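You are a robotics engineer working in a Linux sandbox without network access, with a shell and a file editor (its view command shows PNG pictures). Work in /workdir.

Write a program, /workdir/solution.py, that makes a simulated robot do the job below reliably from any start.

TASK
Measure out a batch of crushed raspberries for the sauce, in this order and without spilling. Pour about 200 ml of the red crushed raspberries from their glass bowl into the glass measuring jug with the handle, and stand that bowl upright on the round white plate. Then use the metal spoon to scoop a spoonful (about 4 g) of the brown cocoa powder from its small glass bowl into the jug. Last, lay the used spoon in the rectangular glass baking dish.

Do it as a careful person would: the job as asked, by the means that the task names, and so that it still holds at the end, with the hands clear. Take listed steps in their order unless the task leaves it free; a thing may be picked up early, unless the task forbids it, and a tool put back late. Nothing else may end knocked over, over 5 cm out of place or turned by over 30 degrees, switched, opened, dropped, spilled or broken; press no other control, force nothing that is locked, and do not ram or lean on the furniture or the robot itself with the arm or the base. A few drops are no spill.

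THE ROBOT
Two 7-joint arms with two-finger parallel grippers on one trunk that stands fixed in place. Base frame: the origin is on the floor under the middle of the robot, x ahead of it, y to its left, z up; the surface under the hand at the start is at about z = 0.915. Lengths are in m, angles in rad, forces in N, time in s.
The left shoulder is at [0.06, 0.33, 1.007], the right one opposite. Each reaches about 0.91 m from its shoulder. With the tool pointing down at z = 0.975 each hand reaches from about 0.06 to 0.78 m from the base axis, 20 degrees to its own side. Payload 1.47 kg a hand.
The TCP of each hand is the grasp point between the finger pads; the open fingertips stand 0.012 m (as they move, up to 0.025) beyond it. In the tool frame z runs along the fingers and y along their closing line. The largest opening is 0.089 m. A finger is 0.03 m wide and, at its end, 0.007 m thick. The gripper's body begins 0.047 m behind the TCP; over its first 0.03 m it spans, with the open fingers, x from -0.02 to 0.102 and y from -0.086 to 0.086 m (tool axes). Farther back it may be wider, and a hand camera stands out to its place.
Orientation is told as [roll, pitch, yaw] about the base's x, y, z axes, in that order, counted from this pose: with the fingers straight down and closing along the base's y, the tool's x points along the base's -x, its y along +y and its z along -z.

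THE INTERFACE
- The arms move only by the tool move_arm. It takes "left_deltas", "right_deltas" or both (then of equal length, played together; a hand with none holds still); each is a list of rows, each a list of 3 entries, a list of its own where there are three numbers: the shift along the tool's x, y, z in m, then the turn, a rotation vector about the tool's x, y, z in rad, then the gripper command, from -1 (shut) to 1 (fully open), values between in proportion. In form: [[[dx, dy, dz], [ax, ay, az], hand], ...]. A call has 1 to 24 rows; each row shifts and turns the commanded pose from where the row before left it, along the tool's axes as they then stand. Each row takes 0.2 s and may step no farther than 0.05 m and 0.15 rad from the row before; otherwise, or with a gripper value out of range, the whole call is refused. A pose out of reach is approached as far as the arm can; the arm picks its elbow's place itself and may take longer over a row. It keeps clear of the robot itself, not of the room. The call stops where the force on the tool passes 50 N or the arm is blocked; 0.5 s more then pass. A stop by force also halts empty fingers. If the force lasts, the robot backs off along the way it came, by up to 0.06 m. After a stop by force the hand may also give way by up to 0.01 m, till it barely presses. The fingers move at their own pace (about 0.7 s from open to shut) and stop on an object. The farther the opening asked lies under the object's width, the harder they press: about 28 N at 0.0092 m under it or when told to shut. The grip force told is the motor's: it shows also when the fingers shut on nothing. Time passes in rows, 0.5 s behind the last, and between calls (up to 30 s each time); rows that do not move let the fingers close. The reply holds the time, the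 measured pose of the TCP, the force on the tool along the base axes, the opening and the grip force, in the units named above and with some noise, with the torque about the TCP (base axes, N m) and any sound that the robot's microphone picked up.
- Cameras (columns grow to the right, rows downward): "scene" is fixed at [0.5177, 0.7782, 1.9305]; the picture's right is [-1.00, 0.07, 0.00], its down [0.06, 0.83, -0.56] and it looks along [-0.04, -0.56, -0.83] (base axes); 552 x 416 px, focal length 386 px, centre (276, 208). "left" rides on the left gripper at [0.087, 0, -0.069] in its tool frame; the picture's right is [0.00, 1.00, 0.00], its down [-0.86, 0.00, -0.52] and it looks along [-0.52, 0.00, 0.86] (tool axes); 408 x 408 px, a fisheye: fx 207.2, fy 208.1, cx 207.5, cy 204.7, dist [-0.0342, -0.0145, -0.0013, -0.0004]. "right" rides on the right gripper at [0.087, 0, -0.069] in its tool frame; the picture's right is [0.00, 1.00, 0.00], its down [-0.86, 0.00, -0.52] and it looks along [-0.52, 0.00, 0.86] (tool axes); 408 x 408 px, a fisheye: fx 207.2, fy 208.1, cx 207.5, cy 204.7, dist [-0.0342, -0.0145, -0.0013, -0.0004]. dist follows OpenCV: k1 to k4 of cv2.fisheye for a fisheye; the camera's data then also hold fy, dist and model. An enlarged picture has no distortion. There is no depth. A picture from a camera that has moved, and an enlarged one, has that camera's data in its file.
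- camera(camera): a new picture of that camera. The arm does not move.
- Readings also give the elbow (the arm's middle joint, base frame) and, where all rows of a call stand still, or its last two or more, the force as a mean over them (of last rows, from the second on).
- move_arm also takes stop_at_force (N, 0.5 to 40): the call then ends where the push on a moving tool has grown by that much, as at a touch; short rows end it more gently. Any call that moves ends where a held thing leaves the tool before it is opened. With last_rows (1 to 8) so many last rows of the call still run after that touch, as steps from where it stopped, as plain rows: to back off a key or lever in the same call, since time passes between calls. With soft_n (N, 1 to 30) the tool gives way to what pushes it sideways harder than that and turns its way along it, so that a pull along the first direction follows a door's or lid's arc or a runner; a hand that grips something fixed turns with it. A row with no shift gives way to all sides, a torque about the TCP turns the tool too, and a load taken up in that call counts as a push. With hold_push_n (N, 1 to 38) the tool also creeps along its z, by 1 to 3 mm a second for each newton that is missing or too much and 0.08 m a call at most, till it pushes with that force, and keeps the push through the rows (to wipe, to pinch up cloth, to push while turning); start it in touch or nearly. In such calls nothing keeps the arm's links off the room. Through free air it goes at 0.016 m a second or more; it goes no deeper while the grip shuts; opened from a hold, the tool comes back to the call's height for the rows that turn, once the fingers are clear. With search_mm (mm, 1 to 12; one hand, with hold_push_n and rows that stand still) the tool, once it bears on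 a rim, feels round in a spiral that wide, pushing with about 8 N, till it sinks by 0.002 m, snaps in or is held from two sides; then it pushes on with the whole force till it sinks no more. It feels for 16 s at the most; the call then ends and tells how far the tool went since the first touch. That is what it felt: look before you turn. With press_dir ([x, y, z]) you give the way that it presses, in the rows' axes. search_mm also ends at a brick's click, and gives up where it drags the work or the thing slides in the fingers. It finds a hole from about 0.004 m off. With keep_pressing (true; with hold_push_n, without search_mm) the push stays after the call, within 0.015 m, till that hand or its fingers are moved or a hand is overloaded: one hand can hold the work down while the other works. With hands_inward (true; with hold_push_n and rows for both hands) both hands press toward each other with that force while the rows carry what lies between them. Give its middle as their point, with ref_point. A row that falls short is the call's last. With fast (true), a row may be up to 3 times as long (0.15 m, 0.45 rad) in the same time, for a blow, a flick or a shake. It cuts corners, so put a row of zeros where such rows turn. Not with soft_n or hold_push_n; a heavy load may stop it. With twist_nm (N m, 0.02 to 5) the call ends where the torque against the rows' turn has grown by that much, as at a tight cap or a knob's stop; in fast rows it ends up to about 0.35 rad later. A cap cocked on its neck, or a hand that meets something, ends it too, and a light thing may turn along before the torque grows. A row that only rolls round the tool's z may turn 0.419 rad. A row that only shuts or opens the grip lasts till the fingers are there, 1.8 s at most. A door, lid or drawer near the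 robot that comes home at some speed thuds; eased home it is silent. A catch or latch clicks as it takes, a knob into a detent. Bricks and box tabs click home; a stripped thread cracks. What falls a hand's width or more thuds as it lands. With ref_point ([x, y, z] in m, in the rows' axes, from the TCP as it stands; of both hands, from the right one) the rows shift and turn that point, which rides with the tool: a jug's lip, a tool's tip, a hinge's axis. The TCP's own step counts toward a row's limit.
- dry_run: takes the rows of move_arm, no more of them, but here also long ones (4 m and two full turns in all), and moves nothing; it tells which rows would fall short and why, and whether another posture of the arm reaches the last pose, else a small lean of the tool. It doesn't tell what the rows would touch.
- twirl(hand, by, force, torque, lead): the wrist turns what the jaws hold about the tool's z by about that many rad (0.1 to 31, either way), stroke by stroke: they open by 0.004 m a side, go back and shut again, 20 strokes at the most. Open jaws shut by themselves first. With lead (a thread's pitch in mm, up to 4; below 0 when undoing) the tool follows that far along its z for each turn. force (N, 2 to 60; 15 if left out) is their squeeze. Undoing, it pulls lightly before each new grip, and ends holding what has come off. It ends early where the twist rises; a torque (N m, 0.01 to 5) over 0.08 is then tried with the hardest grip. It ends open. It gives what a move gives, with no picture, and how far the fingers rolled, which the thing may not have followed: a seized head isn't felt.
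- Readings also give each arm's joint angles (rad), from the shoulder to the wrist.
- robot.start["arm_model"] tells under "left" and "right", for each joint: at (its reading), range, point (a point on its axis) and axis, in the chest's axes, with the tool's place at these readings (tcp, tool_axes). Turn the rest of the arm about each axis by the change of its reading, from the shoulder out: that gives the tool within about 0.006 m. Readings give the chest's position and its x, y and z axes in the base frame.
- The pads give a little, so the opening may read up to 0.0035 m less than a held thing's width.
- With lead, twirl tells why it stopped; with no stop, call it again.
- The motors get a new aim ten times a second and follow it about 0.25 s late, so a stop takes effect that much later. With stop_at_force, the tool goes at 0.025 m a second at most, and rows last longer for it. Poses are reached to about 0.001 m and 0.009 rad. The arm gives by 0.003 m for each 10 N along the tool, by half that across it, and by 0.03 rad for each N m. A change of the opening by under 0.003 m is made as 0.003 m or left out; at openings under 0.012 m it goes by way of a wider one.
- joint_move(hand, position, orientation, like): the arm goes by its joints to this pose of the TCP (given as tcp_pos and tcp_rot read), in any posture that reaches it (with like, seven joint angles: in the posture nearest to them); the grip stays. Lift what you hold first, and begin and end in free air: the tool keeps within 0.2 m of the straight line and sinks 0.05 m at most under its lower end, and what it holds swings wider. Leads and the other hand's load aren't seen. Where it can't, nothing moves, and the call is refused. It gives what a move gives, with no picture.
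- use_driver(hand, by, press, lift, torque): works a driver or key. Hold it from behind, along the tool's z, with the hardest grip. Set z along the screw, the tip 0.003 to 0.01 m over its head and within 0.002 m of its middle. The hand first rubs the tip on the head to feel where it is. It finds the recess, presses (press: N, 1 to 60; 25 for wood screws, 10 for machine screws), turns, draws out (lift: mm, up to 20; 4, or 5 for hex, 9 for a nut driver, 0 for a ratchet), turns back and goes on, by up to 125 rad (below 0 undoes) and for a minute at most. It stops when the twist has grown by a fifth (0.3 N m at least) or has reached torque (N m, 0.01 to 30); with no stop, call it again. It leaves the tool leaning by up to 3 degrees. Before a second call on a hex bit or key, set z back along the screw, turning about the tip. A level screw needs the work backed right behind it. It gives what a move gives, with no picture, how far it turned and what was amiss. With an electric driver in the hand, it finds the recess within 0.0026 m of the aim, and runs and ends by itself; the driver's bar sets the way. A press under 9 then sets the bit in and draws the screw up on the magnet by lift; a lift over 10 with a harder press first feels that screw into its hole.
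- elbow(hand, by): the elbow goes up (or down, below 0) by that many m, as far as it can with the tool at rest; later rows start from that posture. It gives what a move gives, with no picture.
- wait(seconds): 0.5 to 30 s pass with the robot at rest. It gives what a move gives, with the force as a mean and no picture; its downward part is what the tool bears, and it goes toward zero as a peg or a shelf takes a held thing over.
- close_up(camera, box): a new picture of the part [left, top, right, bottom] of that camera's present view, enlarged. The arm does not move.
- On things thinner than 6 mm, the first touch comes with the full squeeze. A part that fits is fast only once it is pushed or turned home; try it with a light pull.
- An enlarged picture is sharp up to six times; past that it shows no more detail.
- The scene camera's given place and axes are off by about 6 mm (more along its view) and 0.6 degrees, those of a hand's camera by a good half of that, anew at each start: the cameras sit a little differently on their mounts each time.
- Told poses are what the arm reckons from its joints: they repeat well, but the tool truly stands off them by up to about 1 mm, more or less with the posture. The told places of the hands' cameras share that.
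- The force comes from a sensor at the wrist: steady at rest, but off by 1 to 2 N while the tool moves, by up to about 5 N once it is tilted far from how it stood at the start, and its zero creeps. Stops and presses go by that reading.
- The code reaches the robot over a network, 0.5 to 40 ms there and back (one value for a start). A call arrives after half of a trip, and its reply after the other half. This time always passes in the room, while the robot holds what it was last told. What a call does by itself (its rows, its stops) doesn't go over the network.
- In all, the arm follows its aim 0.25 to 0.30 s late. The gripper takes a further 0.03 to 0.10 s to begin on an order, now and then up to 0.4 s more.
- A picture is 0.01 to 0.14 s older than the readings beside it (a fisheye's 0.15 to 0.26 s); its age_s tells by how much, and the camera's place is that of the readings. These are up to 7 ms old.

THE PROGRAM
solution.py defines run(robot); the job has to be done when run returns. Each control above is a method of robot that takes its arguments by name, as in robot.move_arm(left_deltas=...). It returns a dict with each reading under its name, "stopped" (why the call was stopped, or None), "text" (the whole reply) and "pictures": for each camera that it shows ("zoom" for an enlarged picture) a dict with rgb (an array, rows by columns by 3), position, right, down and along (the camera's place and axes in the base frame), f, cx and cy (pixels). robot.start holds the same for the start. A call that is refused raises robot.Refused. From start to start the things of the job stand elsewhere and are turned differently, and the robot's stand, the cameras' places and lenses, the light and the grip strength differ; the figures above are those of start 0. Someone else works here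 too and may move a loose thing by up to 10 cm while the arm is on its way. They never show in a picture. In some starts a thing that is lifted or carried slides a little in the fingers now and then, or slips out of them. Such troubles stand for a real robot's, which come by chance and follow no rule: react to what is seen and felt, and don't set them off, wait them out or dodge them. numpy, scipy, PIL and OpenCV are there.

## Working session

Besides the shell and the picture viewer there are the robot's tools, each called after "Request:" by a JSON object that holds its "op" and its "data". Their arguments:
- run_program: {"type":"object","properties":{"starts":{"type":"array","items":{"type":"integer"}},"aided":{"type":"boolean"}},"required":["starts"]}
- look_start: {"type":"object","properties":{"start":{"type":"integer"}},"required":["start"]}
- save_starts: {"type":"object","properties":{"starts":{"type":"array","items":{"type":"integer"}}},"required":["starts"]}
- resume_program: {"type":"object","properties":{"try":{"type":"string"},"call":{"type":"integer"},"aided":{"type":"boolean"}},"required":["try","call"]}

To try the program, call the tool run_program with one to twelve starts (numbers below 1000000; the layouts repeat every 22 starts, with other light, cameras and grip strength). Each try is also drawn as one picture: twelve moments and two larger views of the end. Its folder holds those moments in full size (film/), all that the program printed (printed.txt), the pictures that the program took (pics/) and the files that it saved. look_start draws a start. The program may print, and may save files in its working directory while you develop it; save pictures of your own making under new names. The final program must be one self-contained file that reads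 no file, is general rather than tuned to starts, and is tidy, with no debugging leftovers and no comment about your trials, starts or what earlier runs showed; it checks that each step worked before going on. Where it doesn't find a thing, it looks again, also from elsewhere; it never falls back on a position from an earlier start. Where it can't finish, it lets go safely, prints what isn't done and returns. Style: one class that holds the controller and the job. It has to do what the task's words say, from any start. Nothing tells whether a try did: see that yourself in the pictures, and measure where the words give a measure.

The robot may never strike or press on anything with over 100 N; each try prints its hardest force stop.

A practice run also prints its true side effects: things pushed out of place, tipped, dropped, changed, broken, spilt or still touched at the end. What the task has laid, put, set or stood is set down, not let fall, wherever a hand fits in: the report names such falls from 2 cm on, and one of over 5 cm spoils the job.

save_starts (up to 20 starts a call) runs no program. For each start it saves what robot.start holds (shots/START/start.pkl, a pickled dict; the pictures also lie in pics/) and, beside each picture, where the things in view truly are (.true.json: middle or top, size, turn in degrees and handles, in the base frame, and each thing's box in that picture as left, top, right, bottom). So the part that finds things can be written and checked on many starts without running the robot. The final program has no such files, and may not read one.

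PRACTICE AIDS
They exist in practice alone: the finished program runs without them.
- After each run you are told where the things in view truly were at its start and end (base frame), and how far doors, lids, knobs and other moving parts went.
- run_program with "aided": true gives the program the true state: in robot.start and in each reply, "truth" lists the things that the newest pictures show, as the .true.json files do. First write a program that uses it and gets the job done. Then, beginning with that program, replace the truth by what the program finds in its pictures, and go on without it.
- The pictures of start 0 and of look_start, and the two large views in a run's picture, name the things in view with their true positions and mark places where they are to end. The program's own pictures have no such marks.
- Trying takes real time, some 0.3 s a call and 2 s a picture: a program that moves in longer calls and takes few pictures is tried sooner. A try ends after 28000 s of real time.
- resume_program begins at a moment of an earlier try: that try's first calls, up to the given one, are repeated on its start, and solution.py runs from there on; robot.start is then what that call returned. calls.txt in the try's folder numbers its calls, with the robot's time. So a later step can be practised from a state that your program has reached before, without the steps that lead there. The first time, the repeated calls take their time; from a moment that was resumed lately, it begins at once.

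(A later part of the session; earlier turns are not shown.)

```bash
cd /workdir; cat src/b_motion.py
```

```text
class Cook:
    """Holds the controller and the job."""

    def __init__(self, robot):
        self.robot = robot
        self.now = dict(robot.start)
        self.chest = np.array(self.now["chest position"])
        self.aim = {hand: self.tool(hand) for hand in HANDS}
        self.opening = {hand: min(self.now[hand + "_gripper_width"], 0.089) for hand in HANDS}
        self.things, self.vacated, self.lost, self.views = {}, {}, set(), []
        self.held = self.hand = self.grip = None
        self.first_grip, self.regrips = None, 0
        self.fills, self.kept = [], np.inf
        self.cocoa, self.load, self.depth = 0.0, 0.0, 0.0
        self.cameras = {camera: dict(picture) for camera, picture in self.now["pictures"].items()}
        self.lens = {hand: np.linalg.inv(self.tool(hand)) @ camera_pose(self.cameras[hand]) for hand in HANDS}
        self.mount = {camera: np.eye(4) for camera in CAMERAS}
        self.doubt = {"scene": 0.011, "left": 0.005, "right": 0.005}
        self.random = np.random.default_rng(0)

    # ---------------------------------------------------------------- readings

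    def call(self, control, **arguments):
        reply = getattr(self.robot, control)(**arguments)
        self.now.update(reply)
        return reply

    def act(self, control, **arguments):
        """Call a control that takes time; gives the reason if it stopped early or was broken off."""
        refusal = None
        for _ in range(4):
            try:
                reply = self.call("wait", seconds=0.5) if refusal else self.call(control, **arguments)
                return refusal or reply["stopped"]
            except self.robot.Refused as error:
                refusal = refusal or str(error)
        raise RuntimeError(refusal)

    def tool(self, hand):
        axes = Rotation.from_euler("xyz", self.now[hand + "_tcp_rot"]).as_matrix() @ TOOL_DOWN
        return pose(self.now[hand + "_tcp_pos"], axes)

    def joints(self, hand):
        return np.array(self.now[hand + "_joint angles"])

    # -------------------------------------------------------------- arm model

    def forward(self, hand, q):
        """Tool poses, joint places and joint axes for rows of joint angles."""
        model = self.robot.start["arm_model"][hand]
        change = np.atleast_2d(q) - model["at"]
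        axes, shift = np.tile(np.eye(3), (len(change), 1, 1)), np.tile(self.chest, (len(change), 1))
        places, hinges = np.empty((2, len(change), 7, 3))
        for i, (point, axis) in enumerate(zip(np.array(model["point"]), unit(model["axis"]))):
            places[:, i], hinges[:, i] = axes @ point + shift, axes @ axis
            cross, angle = np.cross(np.eye(3), axis), change[:, i, None, None]
            axes = axes @ (np.eye(3) + np.sin(angle) * cross + (1 - np.cos(angle)) * (cross @ cross))
            shift = places[:, i] - axes @ point
        return pose(axes @ model["tcp"] + shift, axes @ np.transpose(model["tool_axes"])), places, hinges

    def limits(self, hand):
        return np.transpose(self.robot.start["arm_model"][hand]["range"])

    def solve(self, hand, goals, q, steps, unwind=0.0, rise=0.0):
        """Joint angles near q that reach the goals, found as the arm finds them, and by how much they miss.

        The spare joint can be used to unwind the upper arm or to raise the elbow.
        """
        low, high = self.limits(hand)
        for step in range(steps + 1):
            tool, places, hinges = self.forward(hand, q)
            twist = goals[..., :3, :3] @ np.swapaxes(tool[:, :3, :3], 1, 2)
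            sine = (twist[:, [2, 0, 1], [1, 2, 0]] - twist[:, [1, 2, 0], [2, 0, 1]]) / 2
            angle = np.arctan2(length(sine), (np.trace(twist, axis1=1, axis2=2) - 1) / 2)
            error = np.c_[goals[..., :3, 3] - tool[:, :3, 3], 0.3 * unit(sine) * angle[:, None]]
            if step == steps:
                return q, length(error)
            error *= np.minimum(1, 0.12 / (length(error) + 1e-9))[:, None]
            columns = np.concatenate([np.cross(hinges, tool[:, None, :3, 3] - places), 0.3 * hinges], 2)
            jacobian = np.swapaxes(columns, 1, 2)
            climb = np.cross(hinges, places[:, 3:4] - places)[..., 2] * (np.arange(7) < 3)
            wish = (rise * climb - unwind * q * (np.arange(7) == 2)) * (step < steps - 4)
            rest = error[..., None] - jacobian @ wish[..., None]
            change = columns @ np.linalg.solve(jacobian @ columns + 1e-4 * np.eye(6), rest)
            q = np.clip(q + wish + change[..., 0], low + 0.03, high - 0.03)

    def postures(self, hand, goals):
        """Elbow-up postures for tool poses, and by how much they miss."""
        sign = -1 if hand == "left" else 1
        toward = bearing(goals[:, :3, 3] - 0.2 * goals[:, :3, 2] - self.shoulder(hand))
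        q = np.tile([0, -0.1, 0, 1.6, 0, 1.4, 0.0], (len(goals), 1))
        q[:, 0] = sign * toward
        rest = np.swapaxes(self.forward(hand, q)[0][:, :3, :3], 1, 2) @ goals[:, :3, :3]
        q[:, 6] = sign * np.arctan2(rest[:, 1, 0] - rest[:, 0, 1], rest[:, 0, 0] + rest[:, 1, 1])
        return self.solve(hand, goals, q, 24, unwind=0.3)

    def raised(self, hand, q):
        """The postures to which raising the elbow leads, unless it would wind the upper arm farther round."""
        higher = self.solve(hand, self.forward(hand, q)[0], q, 18, rise=4)[0]
        return np.where(np.abs(higher[:, 2:3]) < np.abs(q[:, 2:3]), higher, q)

    def shoulder(self, hand):
        return self.chest + self.robot.start["arm_model"][hand]["point"][0]

    def balls(self, hand, q, opening=None, load=None):
        """Centres and radii of balls over the arm, the hand, the fingers and what they hold."""
        tool, places, hinges = self.forward(hand, q)
        opening = self.opening[hand] if opening is None else opening
        side, tip = opening / 2 + 0.005, self.fingertip(opening) - 0.008
        fingers = [[x, s * y, z, r] for s in (-1, 1) for x, y, z, r in (
            (-0.008, side, tip, 0.008), (0.008, side, tip, 0.008), (0, side + 0.004, -0.015, 0.014),
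            (0, side / 2 + 0.045, -0.05, 0.016))]
        if load is None:
            load = self.carried(self.held, self.grip) if self.held and hand == self.hand else np.zeros((0, 4))
        own = np.r_[HAND_BALLS, fingers, load]
        shoulder, elbow, wrist = places[:, 1], places[:, 3], places[:, 5]
        forearm = hinges[:, 4] * np.sum((elbow - wrist) * hinges[:, 4], -1)[:, None]
        links = [(shoulder + elbow) / 2, elbow] + [wrist + share * forearm for share in (0.75, 0.5, 0.25, 0)]
        radii = np.r_[0.075, 0.085, 0.065, 0.055, 0.055, 0.062, own[:, 3]]
        return np.concatenate([np.stack(links, 1), moved(tool, own[:, :3])], 1), radii

    @staticmethod
    def carried(name, grip):
        """The balls over a thing in the frame of the tool; a grip is the tool's pose in the frame of the thing."""
        return np.c_[moved(np.linalg.inv(grip), BALLS[name][:, :3]), BALLS[name][:, 3]]

    @staticmethod
    def fingertip(opening):
        """How far the fingertips stand beyond the TCP."""
        return np.interp(opening, [0, 0.025, 0.04, 0.089], [0.025, 0.0245, 0.023, 0.012])

    def room(self, centres, skip=()):
        """Distances from points to the nearest thing on the counter."""
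        nearest = np.full(centres.shape[:-1], 1.0)
        for name, thing in self.things.items():
            if name in skip or name == "spoon":
                continue
            local = (centres - thing[:3, 3]) @ thing[:3, :3]
            flat = local[..., :2]
            if name == "lamp":
                gaps = length(local[..., None, :] - BALLS[name][:, :3]) - BALLS[name][:, 3]
                nearest = np.minimum(nearest, gaps.min(-1))
                continue
            if name == "dish":
                outside = length(np.maximum(np.abs(flat) - DISH_HALF, 0))
                sideways, above = np.maximum(outside, (DISH_FLOOR - np.abs(flat)).min(-1)), local[..., 2] - DISH_HEIGHT
            else:
                sideways, above = length(flat) - ROUND[name][0] - 0.003, local[..., 2] - ROUND[name][1]
            if name == "jug":
                for end in (-0.105, 0.064):
                    sideways = np.minimum(sideways, length(flat - [end, 0]) - 0.026)
            nearest = np.minimum(nearest, np.hypot(np.maximum(sideways, 0), np.maximum(above, 0))
                                 + np.minimum(np.maximum(sideways, above), 0))
        return nearest

    def clearance(self, hand, q, touching=(), opening=None, load=None, alone=False):
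        """The least gap between the arm and the room; the fingers and their load may touch what is named."""
        centres, radii = self.balls(hand, q, opening, load)
        tips = 6 + len(HAND_BALLS)
        gaps = np.c_[self.room(centres[:, :tips]), self.room(centres[:, tips:], touching)]
        floor = centres[..., 2] - COUNTER
        floor[:, :6] -= [-1, 0.11, 0.11, 0.11, 0.11, 0.09]
        if "counter" in touching:
            floor[:, tips:] = 1
        gaps = np.minimum(np.minimum(gaps, floor), SIDE_ROOM - np.abs(centres[..., 1])) - radii
        gaps[:, :6] -= 0.015
        other = HANDS[hand == "left"]
        for top, radius in ((self.chest + [-0.03, 0, 1], 0.06), (self.shoulder(hand), 0.075)):
            offset = centres[:, 5:] - top
            offset[..., 2] = np.maximum(offset[..., 2], 0)
            gaps[:, 5:] = np.minimum(gaps[:, 5:], length(offset) - radius - radii[5:])
        own = length(centres[:, 6:, None] - centres[:, None, :4]) - radii[6:, None] - radii[:4]
        least = np.minimum(gaps.min(1), own.min((1, 2)) + 0.01)
        if not alone:
            theirs, their_radii = self.balls(other, self.joints(other))
            apart = length(centres[:, :, None] - theirs[0]) - radii[:, None] - their_radii
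            least = np.minimum(least, apart.min((1, 2)) - 0.01)
        return least

    def merit(self, hand, q, miss, **around):
        """How good postures are: positive where they reach their pose, within the joints' range and clear."""
        low, high = self.limits(hand)
        spare = np.minimum(q - low, high - q)
        spare[:, 3] = np.minimum(spare[:, 3], 2 * (q[:, 3] - 0.4))
        worst = np.minimum(self.clearance(hand, q, **around), 0.1 * (spare.min(1) - 0.1))
        return np.where(miss < 0.002, np.minimum(worst, 0.06), np.minimum(worst, 0) - miss)

    def rehearse(self, hand, q, way, **around):
        """Follow a way (poses, or rows of poses) in thought; gives the last postures and the least merit."""
        q = np.tile(q, (len(way[-1]), 1)) if np.ndim(q) == 1 and np.ndim(way[-1]) == 3 else np.atleast_2d(q)
        least = np.full(len(q), np.inf)
        for goals in way:
            q, miss = self.solve(hand, goals, q, 5)
            least = np.minimum(least, self.merit(hand, q, miss, **around))
        return q, least

    # ----------------------------------------------------------------- moving

    def rows(self, hand, way, speed, spin):
        """Rows for move_arm that lead through the poses at these speeds (m/s, rad/s)."""
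        grip = float(np.clip(self.opening[hand] / 0.0445 - 1, -1, 1))
        rows, last = [], self.aim[hand]
        for goal in way:
            count = max(length(goal[:3, 3] - last[:3, 3]) / min(0.2 * speed, 0.048),
                        length(turn_vector(last[:3, :3].T @ goal[:3, :3])) / min(0.2 * spin, 0.145))
            count, first = max(1, int(np.ceil(count - 1e-6))), last
            for i in range(count):
                following = between(first, goal, (i + 1) / count)
                step = np.linalg.inv(last) @ following
                rows.append(([step[:3, 3].tolist(), turn_vector(step[:3, :3]).tolist(), grip], following))
                last = following
        return rows

    def follow(self, hand, way, speed=0.15, spin=0.6, **options):
        """Move the tool through the poses; gives the reason if the arm stopped early."""
        rows = self.rows(hand, way, speed, spin)
        for first in range(0, len(rows), 24):
            part = rows[first:first + 24]
            stopped = self.act("move_arm", **{hand + "_deltas": [row for row, _ in part]}, **options)
            self.aim[hand] = part[-1][1]
            off = length(self.tool(hand)[:3, 3] - self.aim[hand][:3, 3])
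            if stopped or off > 0.012:
                self.aim[hand] = self.tool(hand)
                return stopped or "the arm fell short"
        return None

    def shifted(self, hand, shift):
        return pose(shift) @ self.aim[hand]

    def inward(self, hand):
        """The level direction from the tool to its shoulder."""
        return heading(bearing(self.shoulder(hand) - self.aim[hand][:3, 3]))

    def set_fingers(self, hand, opening):
        self.opening[hand] = opening
        self.follow(hand, [self.aim[hand]] * 2)
        return self.now[hand + "_gripper_width"]

    def elbow_drop(self, hand, planned, actual):
        elbows = self.forward(hand, np.vstack([planned, actual]))[1][:, 3]
        return float(elbows[0, 2] - elbows[1, 2])

    def raise_elbow(self, hand):
        q = self.joints(hand)[None]
        drop = self.elbow_drop(hand, self.raised(hand, q), q)
        if drop > 0.005:
            self.act("elbow", hand=hand, by=drop + 0.01)

    def legs(self, hand, postures):
        """Cut a way into legs after which the elbow has to be raised again; gives them and the postures taken."""
        legs, taken, q = [[]], [], self.joints(hand)[None]
        for posture, tool in zip(postures, self.forward(hand, postures)[0]):
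            q, miss = self.solve(hand, tool[None], q, 3)
            if miss[0] > 0.004:
                return None, None
            legs[-1].append(posture)
            taken.append(q[0])
            if self.elbow_drop(hand, posture, q) > 0.04:
                legs, q = legs + [[]], self.raised(hand, q)
        return [np.array(leg) for leg in legs if leg], np.vstack([taken, self.raised(hand, q)])

    def free_way(self, hand, goal):
        """Legs of postures that lead the arm through free air to the goal, or None."""
        start = self.joints(hand)
        needed = min(0.02, self.clearance(hand, np.array([start, goal])).min() - 0.004)
        low, high = self.limits(hand)
        for attempt in range(300):
            spread = self.random.normal(size=7) * (0.1 + attempt / 500) * [1, 1, 0, 1, 0.6, 1, 1]
            lifted = spread + np.array([0, -0.3, 0, -0.2, 0, 0.4, 0]) * self.random.uniform(0, 1.5)
            shares = ((0.5,), (0.1, 0.9))[attempt % 2] if attempt else ()
            stops = [start] + [np.clip(start + s * (goal - start) + lifted, low + 0.1, high - 0.1) for s in shares] + [goal]
            postures = np.concatenate([np.linspace(a, b, 2 + int(np.abs(b - a).max() / 0.12))[1:]
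                                       for a, b in zip(stops, stops[1:])])
            if self.clearance(hand, postures).min() >= needed:
                legs, taken = self.legs(hand, postures)
                if (legs and self.clearance(hand, taken).min() >= needed - 0.005
                        and (attempt > 60 or abs(taken[-1, 2]) < 1.2)):
                    return legs
        return None

    def travel(self, hand, goal):
        """Go to a posture along a checked way; tells whether the arm got there."""
        legs = self.free_way(hand, goal)
        for leg in legs or ():
            if self.follow(hand, self.forward(hand, leg)[0], speed=0.24, spin=0.72):
                return False
            self.raise_elbow(hand)
        return legs is not None

    def park(self, hand, station=0):
        """Draw the arm back to a high lookout on its own side."""
        there = np.abs(self.forward(hand, LOOKOUTS[station])[0][0] - self.aim[hand]).max() < 0.02
        return there or self.travel(hand, LOOKOUTS[station])
```

```bash
cd /workdir; cat src/c1_look.py
```

```text
    # ---------------------------------------------------------------- looking

    def corrected(self, camera, picture):
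        """A picture with its camera's true place, as far as that is known, and with what blocks its view."""
        frame = camera_pose(picture) @ self.mount[camera]
        arms = [self.balls(hand, self.joints(hand), load=np.zeros((0, 4))) for hand in HANDS if hand != camera]
        picture = dict(picture, arms=np.concatenate([np.c_[centres[0], 0.85 * radii] for centres, radii in arms]))
        if self.held:
            picture["load"] = np.c_[moved(self.in_hand(), BALLS[self.held][:, :3]), BALLS[self.held][:, 3]]
        return dict(picture, position=frame[:3, 3], right=frame[:3, 0], down=frame[:3, 1], along=frame[:3, 2],
                    camera=camera, doubt=self.doubt[camera], opening=self.now.get(camera + "_gripper_width"))

    def picture(self, camera):
        return self.corrected(camera, self.call("camera", camera=camera)["pictures"][camera])

    def enlarged(self, camera, centre, radius, finest=0.0009):
        """The best picture that the camera gives of a ball, with pixels no finer than asked; None if out of view."""
        data = self.cameras[camera]
        if camera in HANDS:
            frame = self.tool(camera) @ self.lens[camera]
            data = dict(data, position=frame[:3, 3], right=frame[:3, 0], down=frame[:3, 1], along=frame[:3, 2])
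        size, middle = np.array(data["rgb"].shape[1::-1]), project(data, centre)
        distance = length(centre - data["position"])
        half = data["f"] * radius / distance
        if (np.abs(middle - size / 2) > size / 2 + 0.1 * half).any():
            return None
        low, high = np.maximum(middle - half, 0), np.minimum(middle + half, size)
        if camera in HANDS and length(np.maximum(size / 2 - low, high - size / 2)) > 225:
            return self.picture(camera)
        box = np.r_[low, high].round().astype(int).tolist()
        picture = self.corrected(camera, self.call("close_up", camera=camera, box=box)["pictures"]["zoom"])
        scale = distance / picture["f"] / finest
        if scale < 1:
            picture["rgb"] = cv2.resize(picture["rgb"], None, fx=scale, fy=scale, interpolation=cv2.INTER_AREA)
            picture.update({key: picture[key] * scale for key in ("f", "fy", "cx", "cy") if key in picture})
        return picture

    def calibrate(self, picture, outline, spread):
        """Find how a camera sits on its mount from edges whose place is known."""
        frame = camera_pose(picture)
        change, _ = fit([dict(picture, doubt=0)],
                        lambda change: placed(frame @ np.linalg.inv(frame @ nudge(change)), outline), spread, blur=0)
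        self.mount[picture["camera"]] = self.mount[picture["camera"]] @ nudge(change)

    def elsewhere(self, name, places):
        """Whether the other things leave room for this one at the places."""
        skip = (name, "lamp") + {"bowl": ("plate",), "plate": ("bowl",), "dish": ()}.get(name, ("dish",))
        return self.room(places * [1, 1, 0] + (COUNTER + 0.01) * UP, skip) > 0.02

    def favour(self, name, centre, bonus):
        """Weights for a search: none where other things stand, and more where this one was."""
        return lambda places: self.elsewhere(name, places) * (1 + bonus * (length(places - centre) < 0.012))

    def examine(self, name, guess, half):
        """Score and pose of a thing within half of a guess, from enlarged pictures."""
        centre, outline = guess[:3, 3], OUTLINES[name]
        radius = length(outline[outline[..., 2] < 0.2][:, :2]).max() + half + 0.02
        pictures = [self.enlarged(camera, centre + SEARCH[name][0] * UP, radius) for camera in CAMERAS]
        pictures = [picture for picture in pictures if picture]
        if not pictures:
            return 0.0, guess
        score, rough = search(name, pictures, centre, half, self.favour(name, centre, 0.2))[0]
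        if name == "lamp":
            rough = max(rough @ spun(UP, np.radians(np.arange(0, 360, 8))), key=lambda lamp: sum(
                edges(view, *crossing(view, placed(lamp, outline))).mean() for view in self.views))
        elif name in PLAIN:
            rough[:3, :3] = guess[:3, :3]
        elif name == "dish" and rough[:3, 0] @ guess[:3, 0] < 0:
            rough = rough @ spun(UP, np.pi)

        def shape(change):
            return placed(rough @ slide(change), outline)

        spread = [0.003, 0.003, 0.06 * (name not in PLAIN)]
        change, scores = fit(pictures, shape, spread)
        near = [picture for picture, seen in zip(pictures, scores)
                if seen > 0.6 * scores.max() and length(picture["position"] - centre) < 0.35]
        if near:
            change, _ = fit(near, shape, spread)
        return score, rough @ slide(change)

    def seek(self, names):
        """Find things anywhere on the counter; where one does not show, look again from elsewhere."""
        self.views, missing = [], list(names)
        for number, stations in enumerate(((1, 1), (0, 0), (0, 1), (1, 0), (2, 2))):
            for hand, station in zip(HANDS, stations):
                if not self.held or hand != self.hand:
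                    self.park(hand, station)
                    self.set_fingers(hand, 0.0)
                    self.views.append(self.picture(hand))
            if number == 0:
                continue
            self.views.append(self.picture("scene"))
            for name in missing[:]:
                centre = np.array([0.5, -0.05, COUNTER + RESTING.get(name, 0)])
                found = search(name, self.views, centre, 0.95 if name == "lamp" else 0.7, self.favour(name, centre, 0), 4)
                examined = sorted([self.examine(name, guess, 0.025) for score, guess in found if score > 0.7 * found[0][0]],
                                  key=lambda pair: -pair[0])
                if examined and examined[0][0] > max([SURE] + [1.3 * score for score, _ in examined[1:]]):
                    self.things[name] = examined[0][1]
                    missing.remove(name)
                    self.lost.discard(name)
            if not missing:
                break
        for hand in HANDS:
            if not self.held or hand != self.hand:
                self.park(hand)
        if set(missing) - {"lamp"}:
            raise RuntimeError("not found: " + ", ".join(missing))

    def survey(self):
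        """Find all the things, and how the cameras sit."""
        for hand in HANDS:
            self.calibrate(dict(self.corrected(hand, self.cameras[hand]), opening=None),
                           placed(self.tool(hand), FINGER_EDGES), [0.002, 0.002, 0.003, 0.004, 0.004, 0.004])
            self.opening[hand] = 0.0
        self.seek(SEARCH)
        rims = np.concatenate([placed(self.things[name], OUTLINES[name]) for name in ROUND])
        centre = rims.mean((0, 1))
        self.calibrate(self.enlarged("scene", centre, length(rims - centre).max() + 0.03), rims,
                       [0.006, 0.006, 0.009, 0.01, 0.01, 0.01])
        self.doubt["scene"] = 0.004

    def confirm(self, name):
        """Whether a hand's camera, from close by, shows a thing about where it was; if so, refine its pose."""
        old, outline = self.things[name], OUTLINES[name]
        distance, camera = min((length(moved(self.tool(hand), LENS) - old[:3, 3]), hand) for hand in HANDS)
        if distance > 0.35 or name == "dish":
            return False
        picture = self.picture(camera)
        change, _ = fit([picture], lambda change: placed(old @ slide(change), outline),
                        [0.005, 0.005, 0.06 * (name not in PLAIN)], blur=0.001)
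        pixels, normals = crossing(picture, placed(old @ slide(change), outline))
        part = PARTS.get(name, np.zeros_like)(outline[:, 0, 0]).astype(int)
        shown = np.bincount(part, sample(np.float32(~hidden(picture)), pixels[None])[0])
        scores = (np.bincount(part, edges(picture, pixels, normals)) / (shown + 1))[shown > 0.35 * np.bincount(part)]
        if len(scores) and scores.min() > 0.6:
            self.things[name] = old @ slide(change)
            return True
        return False

    def look(self, name):
        """Bring the pose of a thing up to date; tells whether it is still about where it was."""
        if self.confirm(name):
            return True
        old = self.things[name]
        score, new = self.examine(name, old, 0.12)
        if apart(name, old, new) > 0.018:
            score, new = self.examine(name, new, 0.02)
        stayed = apart(name, old, new) < 0.018
        if score < (SURE / 4 if stayed else SURE):
            self.lost.add(name)
            raise RuntimeError(f"the {name} is out of sight")
        self.things[name] = new
        return stayed

    def look_round(self):
        """Notice things that have been moved."""
        pictures = [self.picture(camera) for camera in CAMERAS]
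        self.views += pictures
        for name, thing in list(self.things.items()):
            if name != "lamp" and not (name == "plate" and self.on_plate()):
                centre = thing[:3, 3]
                _, rough = search(name, pictures, centre, 0.12, self.favour(name, centre, 0.3))[0]
                if length(rough[:3, 3] - centre) > 0.015:
                    score, new = self.examine(name, thing, 0.12)
                    if score > SURE:
                        self.things[name] = new

    def in_hand(self):
        """The pose of the held thing."""
        return self.aim[self.hand] @ np.linalg.inv(self.grip)

    def look_in_hand(self):
        """Bring the grip up to date, since things give, slide and roll in the fingers."""
        tool, outline, empty = self.aim[self.hand], OUTLINES[self.held], not self.load
        if self.held == "bowl":
            picture, guesses = self.picture(self.hand), [(self.grip, [0.001, 0.003, 0.003, 0.06, 0.06, 0], 0.25)]
        else:
            picture = self.enlarged(self.hand, moved(self.in_hand(), [0.055, 0, 0]), 0.06, 0.0004) or self.picture(self.hand)
            outline = outline[(outline[:, 0, 0] > 0) & (outline[:, 0, 0] < (1 if empty else 0.07))]
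            guesses = [(self.grip, [0.006, 0.0007, 0.001, 0, 0.1, 0.01], 0.25)]
            for roll in (0, 0.3, -0.3) if empty else ():
                rolled = self.slid(self.first_grip, [0, 0, 0, roll, 0, 0])
                guesses.append((rolled, [0.008, 0.0007, 0.001, 0.1, 0.1, 0.01], 0.58))
        picture, best = dict(picture, load=np.zeros((0, 4)), doubt=0.002), 0.0
        for grip, spread, needed in guesses:
            change, (score,) = fit([picture], lambda change: placed(tool @ np.linalg.inv(self.slid(grip, change)), outline),
                                   spread, blur=0.0008 if self.held == "bowl" else 0.0005)
            if score > max(needed, best + 0.02):
                self.grip, best = self.slid(grip, change), score

    def slid(self, grip, change):
        """The grip after the held thing has shifted and turned about the pads; for the spoon, x runs along its handle."""
        pads = pose(grip[:3, 3])
        if self.held == "spoon":
            pads = pose(moved(grip, [-0.008, 0, 0.016]), tool_axes(np.cross(HANDLE, grip[:3, 1]), grip[:3, 1]))
        return pads @ np.linalg.inv(pads @ nudge(change)) @ grip

    def contents(self, name, cameras):
        """The ml of raspberries in a standing vessel, by each camera that sees their edge through its mouth."""
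        (level, radius, widening, volume), (mouth, height) = GAUGES[name], ROUND[name]
        thing, circle, volumes = self.things[name], strokes(ring(1, 0), step=0.05), []
        rim = OUTLINES[name][OUTLINES[name][:, 0, 2] > height - 0.004]
        for picture in filter(None, [self.enlarged(camera, moved(thing, 0.06 * UP), 0.12, 0.0005) for camera in cameras]):
            shift, _ = fit([picture], lambda shift: placed(pose([*shift, 0]) @ thing, rim), [0.003, 0.003])
            centre = thing[:3, 3] + [*shift, 0]
            pixels = project(picture, centre + level * UP + radius * circle[:, 0])
            crossings = on_level(picture, pixels, centre[2] + height) - centre
            arc = circle[(length(crossings[:, :2]) < mouth - 0.008) & (sample(np.float32(~hidden(picture)), pixels[None])[0] > 0.5)]
            if len(arc) > 0.12 * len(circle):
                (_, _, more), scores = fit([dict(picture, doubt=0)],
                                           lambda change: centre + level * UP + change + arc * (radius + widening * change[2]),
                                           [0.002, 0.002, 0.008], blur=0.0005, response=red_edges)
                if scores[0] > 0.45:
                    volumes.append(volume + 1e6 * np.pi * more * (radius + widening * more / 2) ** 2)
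        return volumes

    def spoonful(self):
        """The g of cocoa on the spoon, from the area of its heap; the heap's mirror image is a deeper brown."""
        spoon, step = self.in_hand(), 0.0005
        picture = self.enlarged(self.hand, moved(spoon, SPOON_HEAD), 0.055, step)
        offsets = level_grid([0.012, 0], 84, step, 0)
        pixels = project(picture, moved(spoon, SPOON_HEAD + 0.006 * UP + offsets))
        red, _, blue = np.moveaxis(sample(smooth(picture["rgb"].astype(np.float32), 0.7), pixels), 2, 0)
        brown, paleness = sample(tint(picture, "brown"), pixels) > 0.5, blue / (red + 1)
        on_head = length(offsets / [0.024, 0.015, 1]) < 1
        heap = patch(brown & (paleness > 0.24), on_head)
        if heap.any():
            heap = patch(brown & (np.abs(paleness / np.median(paleness[heap]) - 1.05) < 0.27), on_head)
        return HEAP_WEIGHT * (1e4 * step ** 2 * heap.sum()) ** 2

    def on_plate(self):
        return "bowl" in self.things and length((self.things["bowl"] - self.things["plate"])[:2, 3]) < 0.028

    def in_dish(self):
        if "spoon" not in self.things:
            return False
        ends = moved(np.linalg.inv(self.things["dish"]) @ self.things["spoon"], BALLS["spoon"][:, :3])
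        return (np.abs(ends[:, :2]) < DISH_FLOOR + 0.015).all()

    def free_spots(self, radius):
        """Places between the things where the counter shows bare for that far round, each with its room to spare."""
        centre, count = np.mean([self.things[name][:3, 3] for name in ("jug", "cocoa", "plate")], 0), 160
        places = level_grid(centre, count, MAP_STEP, COUNTER)
        among = np.zeros(places.shape[:2], np.uint8)
        feet = np.concatenate([moved(thing, ring(0.045, 0)) for thing in [*self.things.values(), *self.vacated.values()]])
        cv2.fillConvexPoly(among, cv2.convexHull(np.round((feet - centre)[:, :2] / MAP_STEP + count).astype(np.int32)), 1)
        plain = np.max([sample(1 - clutter(view).max(2) - hidden(view).astype(np.float32), project(view, places))
                        for view in self.views], 0)
        for name, thing in self.vacated.items():
            plain[length(moved(np.linalg.inv(thing), places)[..., :2] / FOOTPRINTS[name]) < 1] = 1
        bare = ndimage.distance_transform_edt((smooth(plain, 1) > 0.5) & (self.room(places + 0.01 * UP) > 0.005)) * MAP_STEP
        spare = np.minimum(bare - radius, ndimage.distance_transform_edt(among) * MAP_STEP - 0.02)
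        spots = []
        while spare.max() > 0 and len(spots) < 40:
            at = np.unravel_index(spare.argmax(), spare.shape)
            spots.append([*places[at], spare[at]])
            spare[length(places - places[at]) < 0.035] = 0
        return np.reshape(spots, (-1, 4))
```

```bash
cd /workdir; cat src/c2_plan.py
```

```text
    # --------------------------------------------------------------- planning

    @staticmethod
    def transit(a, b):
        """Two legs of poses from a to b that climb early and sink late."""
        way = []
        for share in np.arange(1, 11) / 10:
            goal = between(a, b, share)
            rise = b[..., 2, 3] - a[..., 2, 3]
            goal[..., 2, 3] = a[..., 2, 3] + rise * np.clip(2 * share - (rise < 0), 0, 1)
            way.append(goal)
        return way[:6], way[6:]

    def trial(self, name, hand, grip, stage, alone):
        """For each way of a stage: the first and the last posture, and the least merit on it."""
        ways = np.swapaxes(stage.ways @ grip, 0, 1)
        begin, miss = self.postures(hand, ways[0])
        end, margin, near = begin.copy(), np.full(len(begin), -1.0), miss < 0.002
        if near.any():
            end[near], margin[near] = self.rehearse(hand, begin[near], ways[:, near], touching=stage.touching + (name,),
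                                                    load=self.carried(name, grip), opening=0.02, alone=alone)
        return begin, end, margin

    def chain(self, name, hand, grip, stages, held=False):
        """The cheapest way through the first stage from which the arm can run through the others too.

        Gives the cost of all, the index of that way and its first posture, or None.
        """
        around, needed = dict(load=self.carried(name, grip), opening=0.02, alone=not held), 0.0 if held else 0.005
        tools, ends, total, firsts = self.aim[hand][None], self.joints(hand)[None], np.zeros(1), None
        for stage in stages:
            ways = np.swapaxes(stage.ways @ grip, 0, 1)
            begin, q, margin = self.trial(name, hand, grip, stage, not held)
            after = np.flatnonzero(margin > needed)
            if not len(after):
                return None
            level = stage.level and (held or firsts is not None)
            before, after = (a.ravel() for a in np.meshgrid(np.arange(len(total) if level else 1), after))
            cost = total[before] + stage.cost[after] + (0.3 if level else 0.03) * np.abs(begin[after] - ends[before]).max(1)
            likely = np.argsort(cost - 60 * np.minimum(margin[after], 0.02))[:160]
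            before, after, cost = before[likely], after[likely], cost[likely]
            q, margin = q[after], margin[after]
            if level:
                q = ends[before]
                for leg in self.transit(tools[before], ways[0][after]):
                    q, passing = self.rehearse(hand, q, leg, touching=(name,), **around)
                    q, margin = self.raised(hand, q), np.minimum(margin, passing)
                q, passing = self.rehearse(hand, q, ways[:, after], touching=stage.touching + (name,), **around)
                margin = np.minimum(margin, passing)
            total = cost + 60 * (0.02 - np.minimum(margin, 0.02))
            order = np.array([i for i in np.argsort(total) if margin[i] > needed], int)
            order = order[np.sort(np.unique(after[order], return_index=True)[1])]
            if not len(order):
                return None
            before, after = before[order], after[order]
            firsts = [(i, begin[i]) for i in after] if firsts is None else [firsts[i] for i in before]
            tools, ends, total = ways[-1][after], q[order], total[order]
        return (total[0], *firsts[0])

    @staticmethod
    def bowl_grip(lean, side):
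        """A pinch on the wall that leans round the closing line by that many degrees."""
        radius, height = ROUND["bowl"]
        wall, lean = turn(ACROSS, np.radians(17)), np.radians(lean)
        axes = wall @ tool_axes(-UP, side * AHEAD) @ turn(ACROSS, lean)
        inside = 0.041 + 0.01 * lean - 0.025 * np.cos(lean) - 0.015 * np.sin(lean)
        return pose([radius - 0.001, 0, height] - inside * wall @ UP, axes)

    @staticmethod
    def spoon_grip(lean, side):
        """A grip on the handle's edges with a corner of the fingertips on the counter and the camera to that side."""
        axes = turn(UP, np.pi * (side < 0)) @ turn(ACROSS, -np.radians(lean)) @ tool_axes(-UP, -ACROSS)
        return pose([-0.018, 0, -RESTING["spoon"]] - axes @ [-0.015, 0, 0.025], axes)

    def grips(self, name, working):
        """Grips with their costs: the firm ones for pouring and scooping, or all that serve for carrying."""
        if name == "bowl":
            return [((lean / 15) ** 2, self.bowl_grip(lean, side))
                    for lean in ((0,) if working else (0, 12, 22, 30, 38, 46)) for side in (1, -1)]
        choices = [(0, 40, 1), (0.2, 20, 1), (0.3, 40, -1), (0.4, 20, -1)]
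        return [(cost, self.spoon_grip(lean, side)) for cost, lean, side in choices[:1 if working else None]]

    @staticmethod
    def approach(name):
        """From where the fingers come to a thing, in its own frame: along the wall of the bowl, else from above."""
        return turn(ACROSS, np.radians(17 * (name == "bowl"))) @ UP

    def picking(self, name, things):
        """Ways that come to things at these poses and lift them."""
        steps = [PINCH[name][3] * self.approach(name), 0 * UP, 0.07 * UP] + [0.14 * UP] * (name == "bowl")
        return Stage(things[:, None] @ pose(steps), np.zeros(len(things)), ("counter", "plate") if self.on_plate() else ("counter",), False)

    def lifting(self, name):
        thing = self.things[name]
        return self.picking(name, pose(thing[:3, 3]) @ spun(UP, COMPASS) if name == "bowl" else thing[None])

    def pouring_pose(self, direction, lip, tilt):
        """The bowl tilted by that many degrees with its lip, which lies that far round from the grip, over the jug."""
        radius, height = ROUND["bowl"]
        above = ROUND["jug"][1] + np.interp(tilt, [0, 20, 30, 45, 60], [0.114, 0.09, 0.07, 0.05, 0.038])
        spout = pose(np.multiply.outer(above, UP) + 0.005 * AHEAD) @ spun(ACROSS, np.radians(tilt))
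        return (pose(self.things["jug"][:3, 3]) @ spun(UP, direction) @ spout @ pose([-radius, 0, -height])
                @ spun(UP, -np.asarray(lip)))

    def pouring(self):
        direction, lip = POURS.T
        ways = self.pouring_pose(direction[:, None], lip[:, None], np.array([0, 18, 36, 54, 70, 36, 0]))
        return Stage(ways, 1.2 * (np.pi - np.abs(lip)) ** 2, ("jug",), True)

    def standing(self):
        """Ways that bring the bowl down on the plate, from above or, to reach farther, from the robot's side."""
        place = self.things["plate"][:3, 3] + FLOORS["plate"] * UP
        back = heading(bearing(min(map(self.shoulder, HANDS), key=lambda shoulder: length(shoulder - place)) - place))
        ways, cost = [], []
        for short in (0, 0.008, 0.016):
            for coming, height in ((0, 0.09), (0.06, 0.09), (0.06, 0.05)):
                steps = place + short * back + [coming * back + height * UP, 0.035 * UP, 0 * UP]
                ways.append(pose(steps) @ spun(UP, COMPASS)[:, None])
                cost.append(np.full(len(COMPASS), 70 * short + coming))
        return Stage(np.concatenate(ways), np.concatenate(cost), ("counter", "plate"), True)

    @staticmethod
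    def spoon_pose(place, direction, point, pitch, roll=0.0):
        """The spoon with a point of it at the place, pitched head down and rolled by that many degrees."""
        axes = turn(UP, direction) @ turn(ACROSS, np.radians(pitch)) @ turn(AHEAD, np.radians(roll))
        return pose(place - axes @ point, axes)

    def scooping(self):
        """Ways that dip the spoon's tip into the cocoa, sweep it to the far wall and lift it out level."""
        ahead, height, pitch, deep = np.array([
            [-0.020, 0.085, 42, 0], [-0.018, 0.040, 45, 0], [-0.004, 0.0155, 45, 1], [0.010, 0.0105, 42, 1],
            [0.023, 0.0125, 35, 1], [0.031, 0.019, 27, 0.7], [0.034, 0.0315, 17, 0.3], [0.034, 0.047, 7, 0],
            [0.034, 0.064, 0, 0], [0.034, 0.145, 0, 0]]).T
        direction = COMPASS[:, None]
        tip = self.things["cocoa"][:3, 3] + ahead[:, None] * heading(direction) + np.outer(height - deep * self.depth, UP)
        return Stage(self.spoon_pose(tip, direction, SPOON_TIP, pitch), np.zeros(len(COMPASS)), ("cocoa", "counter"), False)

    def tipping(self):
        """Ways that turn the spoon over in the mouth of the jug, best of all head down."""
        ways, cost = [], []
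        share = np.array([0, 0.25, 0.5, 0.75, 1, 0.5])
        for pitch, roll, sink, extra in ((95, 0, 0.02, 0), (80, 90, 0.02, 0.1), (80, -90, 0.02, 0.1), (62, 95, 0.015, 0.5),
                                         (62, -95, 0.015, 0.5), (40, 100, 0.01, 1.2), (40, -100, 0.01, 1.2),
                                         (50, 70, 0.015, 2), (50, -70, 0.015, 2)):
            height = ROUND["jug"][1] + 0.03 + np.array([0, 0, -0.5, -1, -1, 0]) * sink + [0, 0, 0, 0, 0, 0.02]
            head = self.things["jug"][:3, 3] + height[:, None] * UP
            ways.append(self.spoon_pose(head, COMPASS[:, None], SPOON_HEAD, share * pitch, share * roll))
            cost.append(np.full(len(COMPASS), extra))
        return Stage(np.concatenate(ways), np.concatenate(cost), ("jug",), True)

    def laying(self):
        """Ways that bring the spoon down flat on the floor of the dish."""
        x, y, yaw = (a.ravel() for a in np.meshgrid(np.arange(-4, 5) * 0.025, np.arange(-3, 4) * 0.02, COMPASS))
        spoon = pose(np.c_[x, y, np.full(len(x), FLOORS["dish"] + RESTING["spoon"])]) @ spun(UP, yaw)
        balls = BALLS["spoon"]
        spare = (DISH_FLOOR - np.abs(moved(spoon, balls[:, :3])[..., :2]) - balls[:, 3:]).min((1, 2))
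        inside = spare > 0.008
        ways = self.things["dish"] @ pose(np.outer([0.065, 0.03, 0], UP)) @ spoon[inside, None]
        return Stage(ways, 40 * np.maximum(0.04 - spare[inside], 0), ("counter",), False)

    def resting(self, takers):
        """Ways that put the held thing down on the counter where one of the takers can pick it up again."""
        name = self.held
        spots = self.free_spots(0.085 if name == "bowl" else 0.06)
        things = (pose(spots[:, :3] + RESTING.get(name, 0) * UP)[:, None] @ spun(UP, COMPASS)).reshape(-1, 4, 4)
        if not len(things):
            raise RuntimeError("there is no room on the counter")
        cost = np.full(len(things), np.inf)
        for extra, hand, grip, _ in takers:
            margin = self.trial(name, hand, grip, self.picking(name, things), True)[2]
            cost = np.minimum(cost, np.where(margin > 0.01, extra + 60 * np.maximum(0.03 - margin, 0), np.inf))
        if name == "bowl":
            cost = np.repeat(np.sort(cost.reshape(len(spots), -1))[:, 1], len(COMPASS))
        cost += np.repeat(30 * np.maximum(0.04 - spots[:, 3], 0), len(COMPASS))
        ways = pose(np.outer([0.14 if name == "bowl" else 0.07, 0.03, 0], UP)) @ things[:, None]
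        return Stage(ways[cost < np.inf], cost[cost < np.inf], ("counter",), name == "bowl")
```

```bash
cd /workdir; cat src/d_job.py
```

```text
    # --------------------------------------------------------------- handling

    def check_hold(self):
        """Raise if the fingers have lost their load."""
        if self.held and (self.now[self.hand + "_gripper_width"] < 0.0015 or "left the tool" in (self.now.get("stopped") or "")):
            name = self.held
            self.leave(self.in_hand(), COUNTER)
            self.lost.add(name)
            raise RuntimeError(f"the {name} slipped out of the fingers")

    def slipping(self):
        """Whether the held thing has slid so far that it should be set down and taken anew."""
        shift, turned = (self.grip - self.first_grip)[:3, 3], turn_vector(self.grip[:3, :3] @ self.first_grip[:3, :3].T)
        if self.held == "bowl":
            return self.regrips < 3 and (shift[2] > 0.01 or length(turned) > 0.125)
        return self.regrips < 6 and not self.load and (abs(shift[0]) > 0.02 or length(turned * [0.6, 1, 1]) > 0.3)

    def move(self, hand, way, **options):
        stopped = self.follow(hand, way, **options)
        self.check_hold()
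        if stopped:
            raise RuntimeError(stopped)

    def go(self, hand, posture):
        arrived = self.travel(hand, posture)
        self.check_hold()
        if not arrived:
            raise RuntimeError(f"the {hand} arm found no free way")

    def carry(self, way, **options):
        """Lead the held thing through the poses."""
        self.move(self.hand, np.asarray(way) @ self.grip, **options)

    def leave(self, thing, floor):
        """Note that the held thing now rests below this pose."""
        place = [*thing[:2, 3], floor + RESTING.get(self.held, 0)]
        self.things[self.held], self.held, self.load = pose(place, turn(UP, bearing(thing[:3, 0]))), None, 0.0

    def pick_up(self, name, hand, grip, thing, posture):
        """Take a thing that stands at this pose, unless it turns out to have been moved."""
        opening, least, most, hover, near = PINCH[name]
        self.park(HANDS[hand == "left"])
        self.things[name], self.opening[hand] = thing, opening
        self.go(hand, posture)

        def over(height):
            return self.things[name] @ pose(height * self.approach(name)) @ grip

        for height in (hover, near):
            self.move(hand, [over(height)], speed=0.08)
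            if not self.look(name):
                return self.move(hand, [self.shifted(hand, (hover - height) * UP)])
            if name == "bowl" and not self.fills:
                self.fills = [(volume, 3) for volume in self.contents(name, [hand])]
        if name == "bowl" and not self.fills:
            self.fills = [(volume, 1) for volume in self.contents(name, CAMERAS)]
            if not self.fills:
                raise RuntimeError("the level in the bowl does not show")
        self.move(hand, [over(near)], speed=0.08)
        if name == "bowl":
            self.move(hand, [over(0)], speed=0.025, stop_at_force=6)
        else:
            self.move(hand, [over(0.006)], speed=0.025, stop_at_force=4)
            self.follow(hand, [over(-0.008)], speed=0.01, stop_at_force=3)
        if not least < self.set_fingers(hand, 0.0) < most:
            self.set_fingers(hand, opening)
            raise RuntimeError(f"no sound grip on the {name}")
        thing = self.things.pop(name)
        self.vacated.setdefault(name, thing)
        self.held, self.hand = name, hand
        self.grip = self.first_grip = np.linalg.inv(thing) @ self.tool(hand)
        self.move(hand, [self.shifted(hand, 0.02 * UP)], speed=0.03)
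        self.carry([self.picking(name, thing[None]).ways[0, -1]], speed=0.08)

    def put_down(self, way):
        """Lower the held thing along the way till it touches, let go and draw back."""
        name, hand, place = self.held, self.hand, way[-1]
        self.carry([*way[:-1], pose(0.012 * UP) @ place], speed=0.06, spin=0.3)
        touched = self.follow(hand, [pose(-0.02 * UP) @ place @ self.grip], speed=0.01, stop_at_force=3)
        self.check_hold()
        if not touched:
            self.carry([way[-2]], speed=0.06)
            raise RuntimeError(f"the {name} met no support")
        self.leave(self.in_hand(), place[2, 3] - RESTING.get(name, 0))
        self.set_fingers(hand, PINCH[name][0])
        self.withdraw(hand, self.things[name][:3, :3] @ self.approach(name))
        self.look(name)
        self.park(hand)

    def withdraw(self, hand, direction):
        """Draw the empty fingers away in about this direction, as far as the arm's reach allows."""
        self.follow(hand, [self.shifted(hand, 0.05 * direction)], speed=0.06)
        self.follow(hand, [self.shifted(hand, 0.03 * (UP + self.inward(hand)))], speed=0.12)

    def bring(self, target, stage, later=()):
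        """Carry the held thing to the start of a stage at the target; gives the index of the way to take."""
        for _ in range(5):
            self.look_in_hand()
            if target and self.slipping():
                raise RuntimeError(f"the {self.held} has slid in the fingers")
            first = stage()
            plan = (self.chain(self.held, self.hand, self.grip, [first, *(step() for step in later)], True)
                    or self.chain(self.held, self.hand, self.grip, [first], True))
            if plan is None:
                self.move(self.hand, [self.shifted(self.hand, 0.012 * (UP + self.inward(self.hand)))], speed=0.06)
                self.raise_elbow(self.hand)
                continue
            _, index, posture = plan
            if first.level:
                for leg in self.transit(self.aim[self.hand], first.ways[index, 0] @ self.grip):
                    self.move(self.hand, leg, speed=0.1, spin=0.4)
                    self.raise_elbow(self.hand)
            else:
                self.go(self.hand, posture)
            if target is None or self.look(target):
                self.look_in_hand()
                if not (target and self.slipping()):
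                    return index
        raise RuntimeError(f"the {self.held} could not be brought to the {target or 'counter'}")

    def set_aside(self, takers):
        resting = self.resting(takers)
        self.put_down(resting.ways[self.bring(None, lambda: resting)])

    def takers(self, name, stages, later):
        """The best grips of each hand for the stages, each with its cost and the stages that it can run through."""
        takers = []
        for hand in HANDS:
            own = []
            for extra, grip in self.grips(name, bool(later)):
                for steps, more in [(stages + later, 0)] + [(stages, 6)] * bool(later):
                    wanted = not own or extra + more < own[0][0] + (7 if later else 1.5)
                    plan = wanted and self.chain(name, hand, grip, steps)
                    if plan:
                        own = sorted(own + [(plan[0] + extra + more, hand, grip, steps)], key=lambda taker: taker[0])
                        break
            takers += own[:3]
        if not takers:
            raise RuntimeError(f"the place for the {name} is out of reach")
        return sorted(takers, key=lambda taker: taker[0])

    def hold_for(self, name, stages, later=()):
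        """Get a thing into a hand that can run through the stages, and if possible through the later ones too.

        Where that hand cannot take it as it lies, or the wrong hand holds it, it is set down in between.
        """
        ready = (self.held and not self.slipping()
                 and self.chain(name, self.hand, self.grip, [stage() for stage in stages], True))
        detour = 3 if name == "spoon" else 20
        for _ in range(7):
            if self.held and ready:
                return
            if not self.held:
                self.look_round()
            takers = self.takers(name, [stage() for stage in stages], [stage() for stage in later])
            if self.held:
                self.regrips, detour = self.regrips + self.slipping(), 20
                self.set_aside(takers)
                continue
            movers = [(takers[0][0] + detour + extra, hand, grip, [])
                      for extra, grip in self.grips(name, name == "bowl") for hand in HANDS]
            lifting, best = self.lifting(name), (np.inf,)
            for cost, hand, grip, steps in takers + movers:
                plan = cost < best[0] and self.chain(name, hand, grip, [lifting] + steps)
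                if plan and cost + 0.5 * plan[0] < best[0]:
                    best = cost + 0.5 * plan[0], bool(steps), hand, grip, lifting.ways[plan[1], 1], plan[2]
            if len(best) == 1:
                raise RuntimeError(f"the {name} is out of reach")
            ready = best[1]
            self.pick_up(name, *best[2:])
        raise RuntimeError(f"the {name} could not be taken")

    # ---------------------------------------------------------------- the job

    def fill(self):
        """The ml that the bowl held at first: the weighted mean of those estimates that agree."""
        volumes, weights = np.transpose(self.fills)
        middle = volumes[np.argmin(np.abs(volumes - volumes[:, None]) @ weights)]
        return np.average(volumes, weights=weights * (np.abs(volumes - middle) < 30))

    def poured(self):
        return self.fill() - self.kept if self.fills else 0.0

    def pour(self):
        """Tilt the bowl as far as its fill calls for, read the level in the jug, and tilt on for the rest."""
        if self.poured() > BATCH - 10:
            return
        self.hold_for("bowl", [self.pouring], [self.standing])
        direction, lip = POURS[self.bring("jug", self.pouring, [self.standing])]

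        def tilt():
            return np.degrees(np.arccos(min(self.in_hand()[2, 2], 1)))

        def tilt_to(goal, spin):
            tilts = np.linspace(tilt(), goal, 2 + int(abs(goal - tilt()) / 6))[1:]
            for part in np.array_split(tilts, 1 + int(np.radians(abs(goal - tilt())) / spin / 2.5)):
                self.carry(self.pouring_pose(direction, lip, part), speed=0.08, spin=spin)

        try:
            tilt_to(np.interp(self.fill() + 120, KEPT[::-1], TILTS[::-1]), 0.3)
            if not self.look("jug"):
                raise RuntimeError("the jug has been moved")
            for _ in range(5):
                wanted = BATCH if self.poured() > 0.5 * BATCH else 0.78 * BATCH
                tilt_to(np.interp(self.fill() - wanted, KEPT[::-1], TILTS[::-1]), 0.1)
                for _ in range(3):
                    self.act("wait", seconds=1.5)
                    self.check_hold()
                self.look_in_hand()
                self.kept = min(self.kept, np.interp(tilt(), TILTS, KEPT))
                self.fills += [(volume + self.kept, 1) for volume in self.contents("jug", set(CAMERAS) - {self.hand})]
                if self.poured() > BATCH - 10:
                    return
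        finally:
            if self.held:
                tilt_to(0, 0.4)
        raise RuntimeError("the jug holds too little")

    def stand_bowl(self):
        if self.held or not self.on_plate():
            self.hold_for("bowl", [self.standing])
            index = self.bring("plate", self.standing)
            self.put_down(self.standing().ways[index])
        if not self.on_plate():
            raise RuntimeError("the bowl is not on the middle of the plate")

    def scoop(self):
        """Dip the spoon; if it comes up with too much or too little, lay that back and dip less deep or deeper."""
        self.hold_for("spoon", [self.scooping, self.tipping], [self.laying])
        index = self.bring("cocoa", self.scooping, [self.tipping, self.laying])
        for attempt in range(5):
            if attempt:
                self.carry(self.scooping().ways[index, -2:0:-1], speed=0.04, spin=0.4)
            self.carry(self.scooping().ways[index, 1:], speed=0.03, spin=0.35)
            self.load = SPOONFUL
            self.look_in_hand()
            self.load = self.spoonful()
            lacking = SPOONFUL - self.cocoa - self.load
            if abs(lacking) < 0.75 + 0.15 * attempt:
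                return
            self.depth = np.clip(self.depth + 0.0016 * lacking, -0.008, 0.005)

    def tip(self):
        """Turn the spoon over in the jug; shake it there if some cocoa stays on."""
        index = self.bring("jug", self.tipping, [self.laying])
        self.load = self.spoonful()
        for shake in (0.0, 0.015, 0.025, 0.035):
            way = self.tipping().ways[index]
            self.carry(way[:-1], speed=0.05, spin=0.5)
            self.carry([pose(shake * UP) @ way[-2], way[-2]] * 4, speed=0.2)
            self.carry([way[-1], way[0]], speed=0.05, spin=0.6)
            self.look_in_hand()
            left = min(self.spoonful(), self.load)
            self.cocoa, self.load = self.cocoa + self.load - left, left
            if left < 0.1:
                break
        self.load = 0.0

    def add_cocoa(self):
        for _ in range(3):
            if not self.load:
                self.scoop()
            if self.load:
                self.tip()
            if self.cocoa > 0.65 * SPOONFUL:
                return
        raise RuntimeError("the spoon brings up too little cocoa")

    def lay_spoon(self):
        if self.held or not self.in_dish():
            self.hold_for("spoon", [self.laying])
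            index = self.bring("dish", self.laying)
            self.put_down(self.laying().ways[index])
        if not self.in_dish():
            raise RuntimeError("the spoon does not lie in the dish")

    def recover(self):
        """After a mishap: free the empty hands and find what has gone out of sight."""
        self.act("wait", seconds=0.5)
        for hand in HANDS:
            self.aim[hand] = self.tool(hand)
            if not (self.held and hand == self.hand):
                if self.aim[hand][2, 3] < COUNTER + 0.13:
                    self.set_fingers(hand, 0.03)
                    self.withdraw(hand, UP)
                self.park(hand)
        if self.lost:
            self.seek([name for name in SEARCH if name in self.lost])

    def persist(self, step):
        """Try a step till it has worked; gives the last trouble if it never does."""
        trouble = None
        for _ in range(6):
            try:
                if trouble:
                    self.recover()
                return step()
            except (RuntimeError, ValueError, self.robot.Refused) as error:
                trouble = str(error)
        return trouble

    def let_go(self):
        """Set down whatever is still held, and draw the hands back."""
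        if self.held:
            self.set_aside([(0, self.hand, self.grip, [])])
        for hand in HANDS:
            self.park(hand)

    def work(self):
        steps = {"finding the things": self.survey, "pouring the raspberries": self.pour,
                 "standing the bowl on the plate": self.stand_bowl, "adding the cocoa": self.add_cocoa,
                 "laying the spoon in the dish": self.lay_spoon}
        for number, step in enumerate(steps.values()):
            trouble = self.persist(step)
            if trouble:
                print(f"Stopped: {trouble}. Not done: {', '.join(list(steps)[number:])}.")
                break
        else:
            print(f"Done: the jug holds about {self.poured():.0f} ml of raspberries and {self.cocoa:.1f} g of cocoa.")
        if self.persist(self.let_go) and self.held:
            print(f"The {self.held} could not be set down and is still held.")


def run(robot):
    Cook(robot).work()
```

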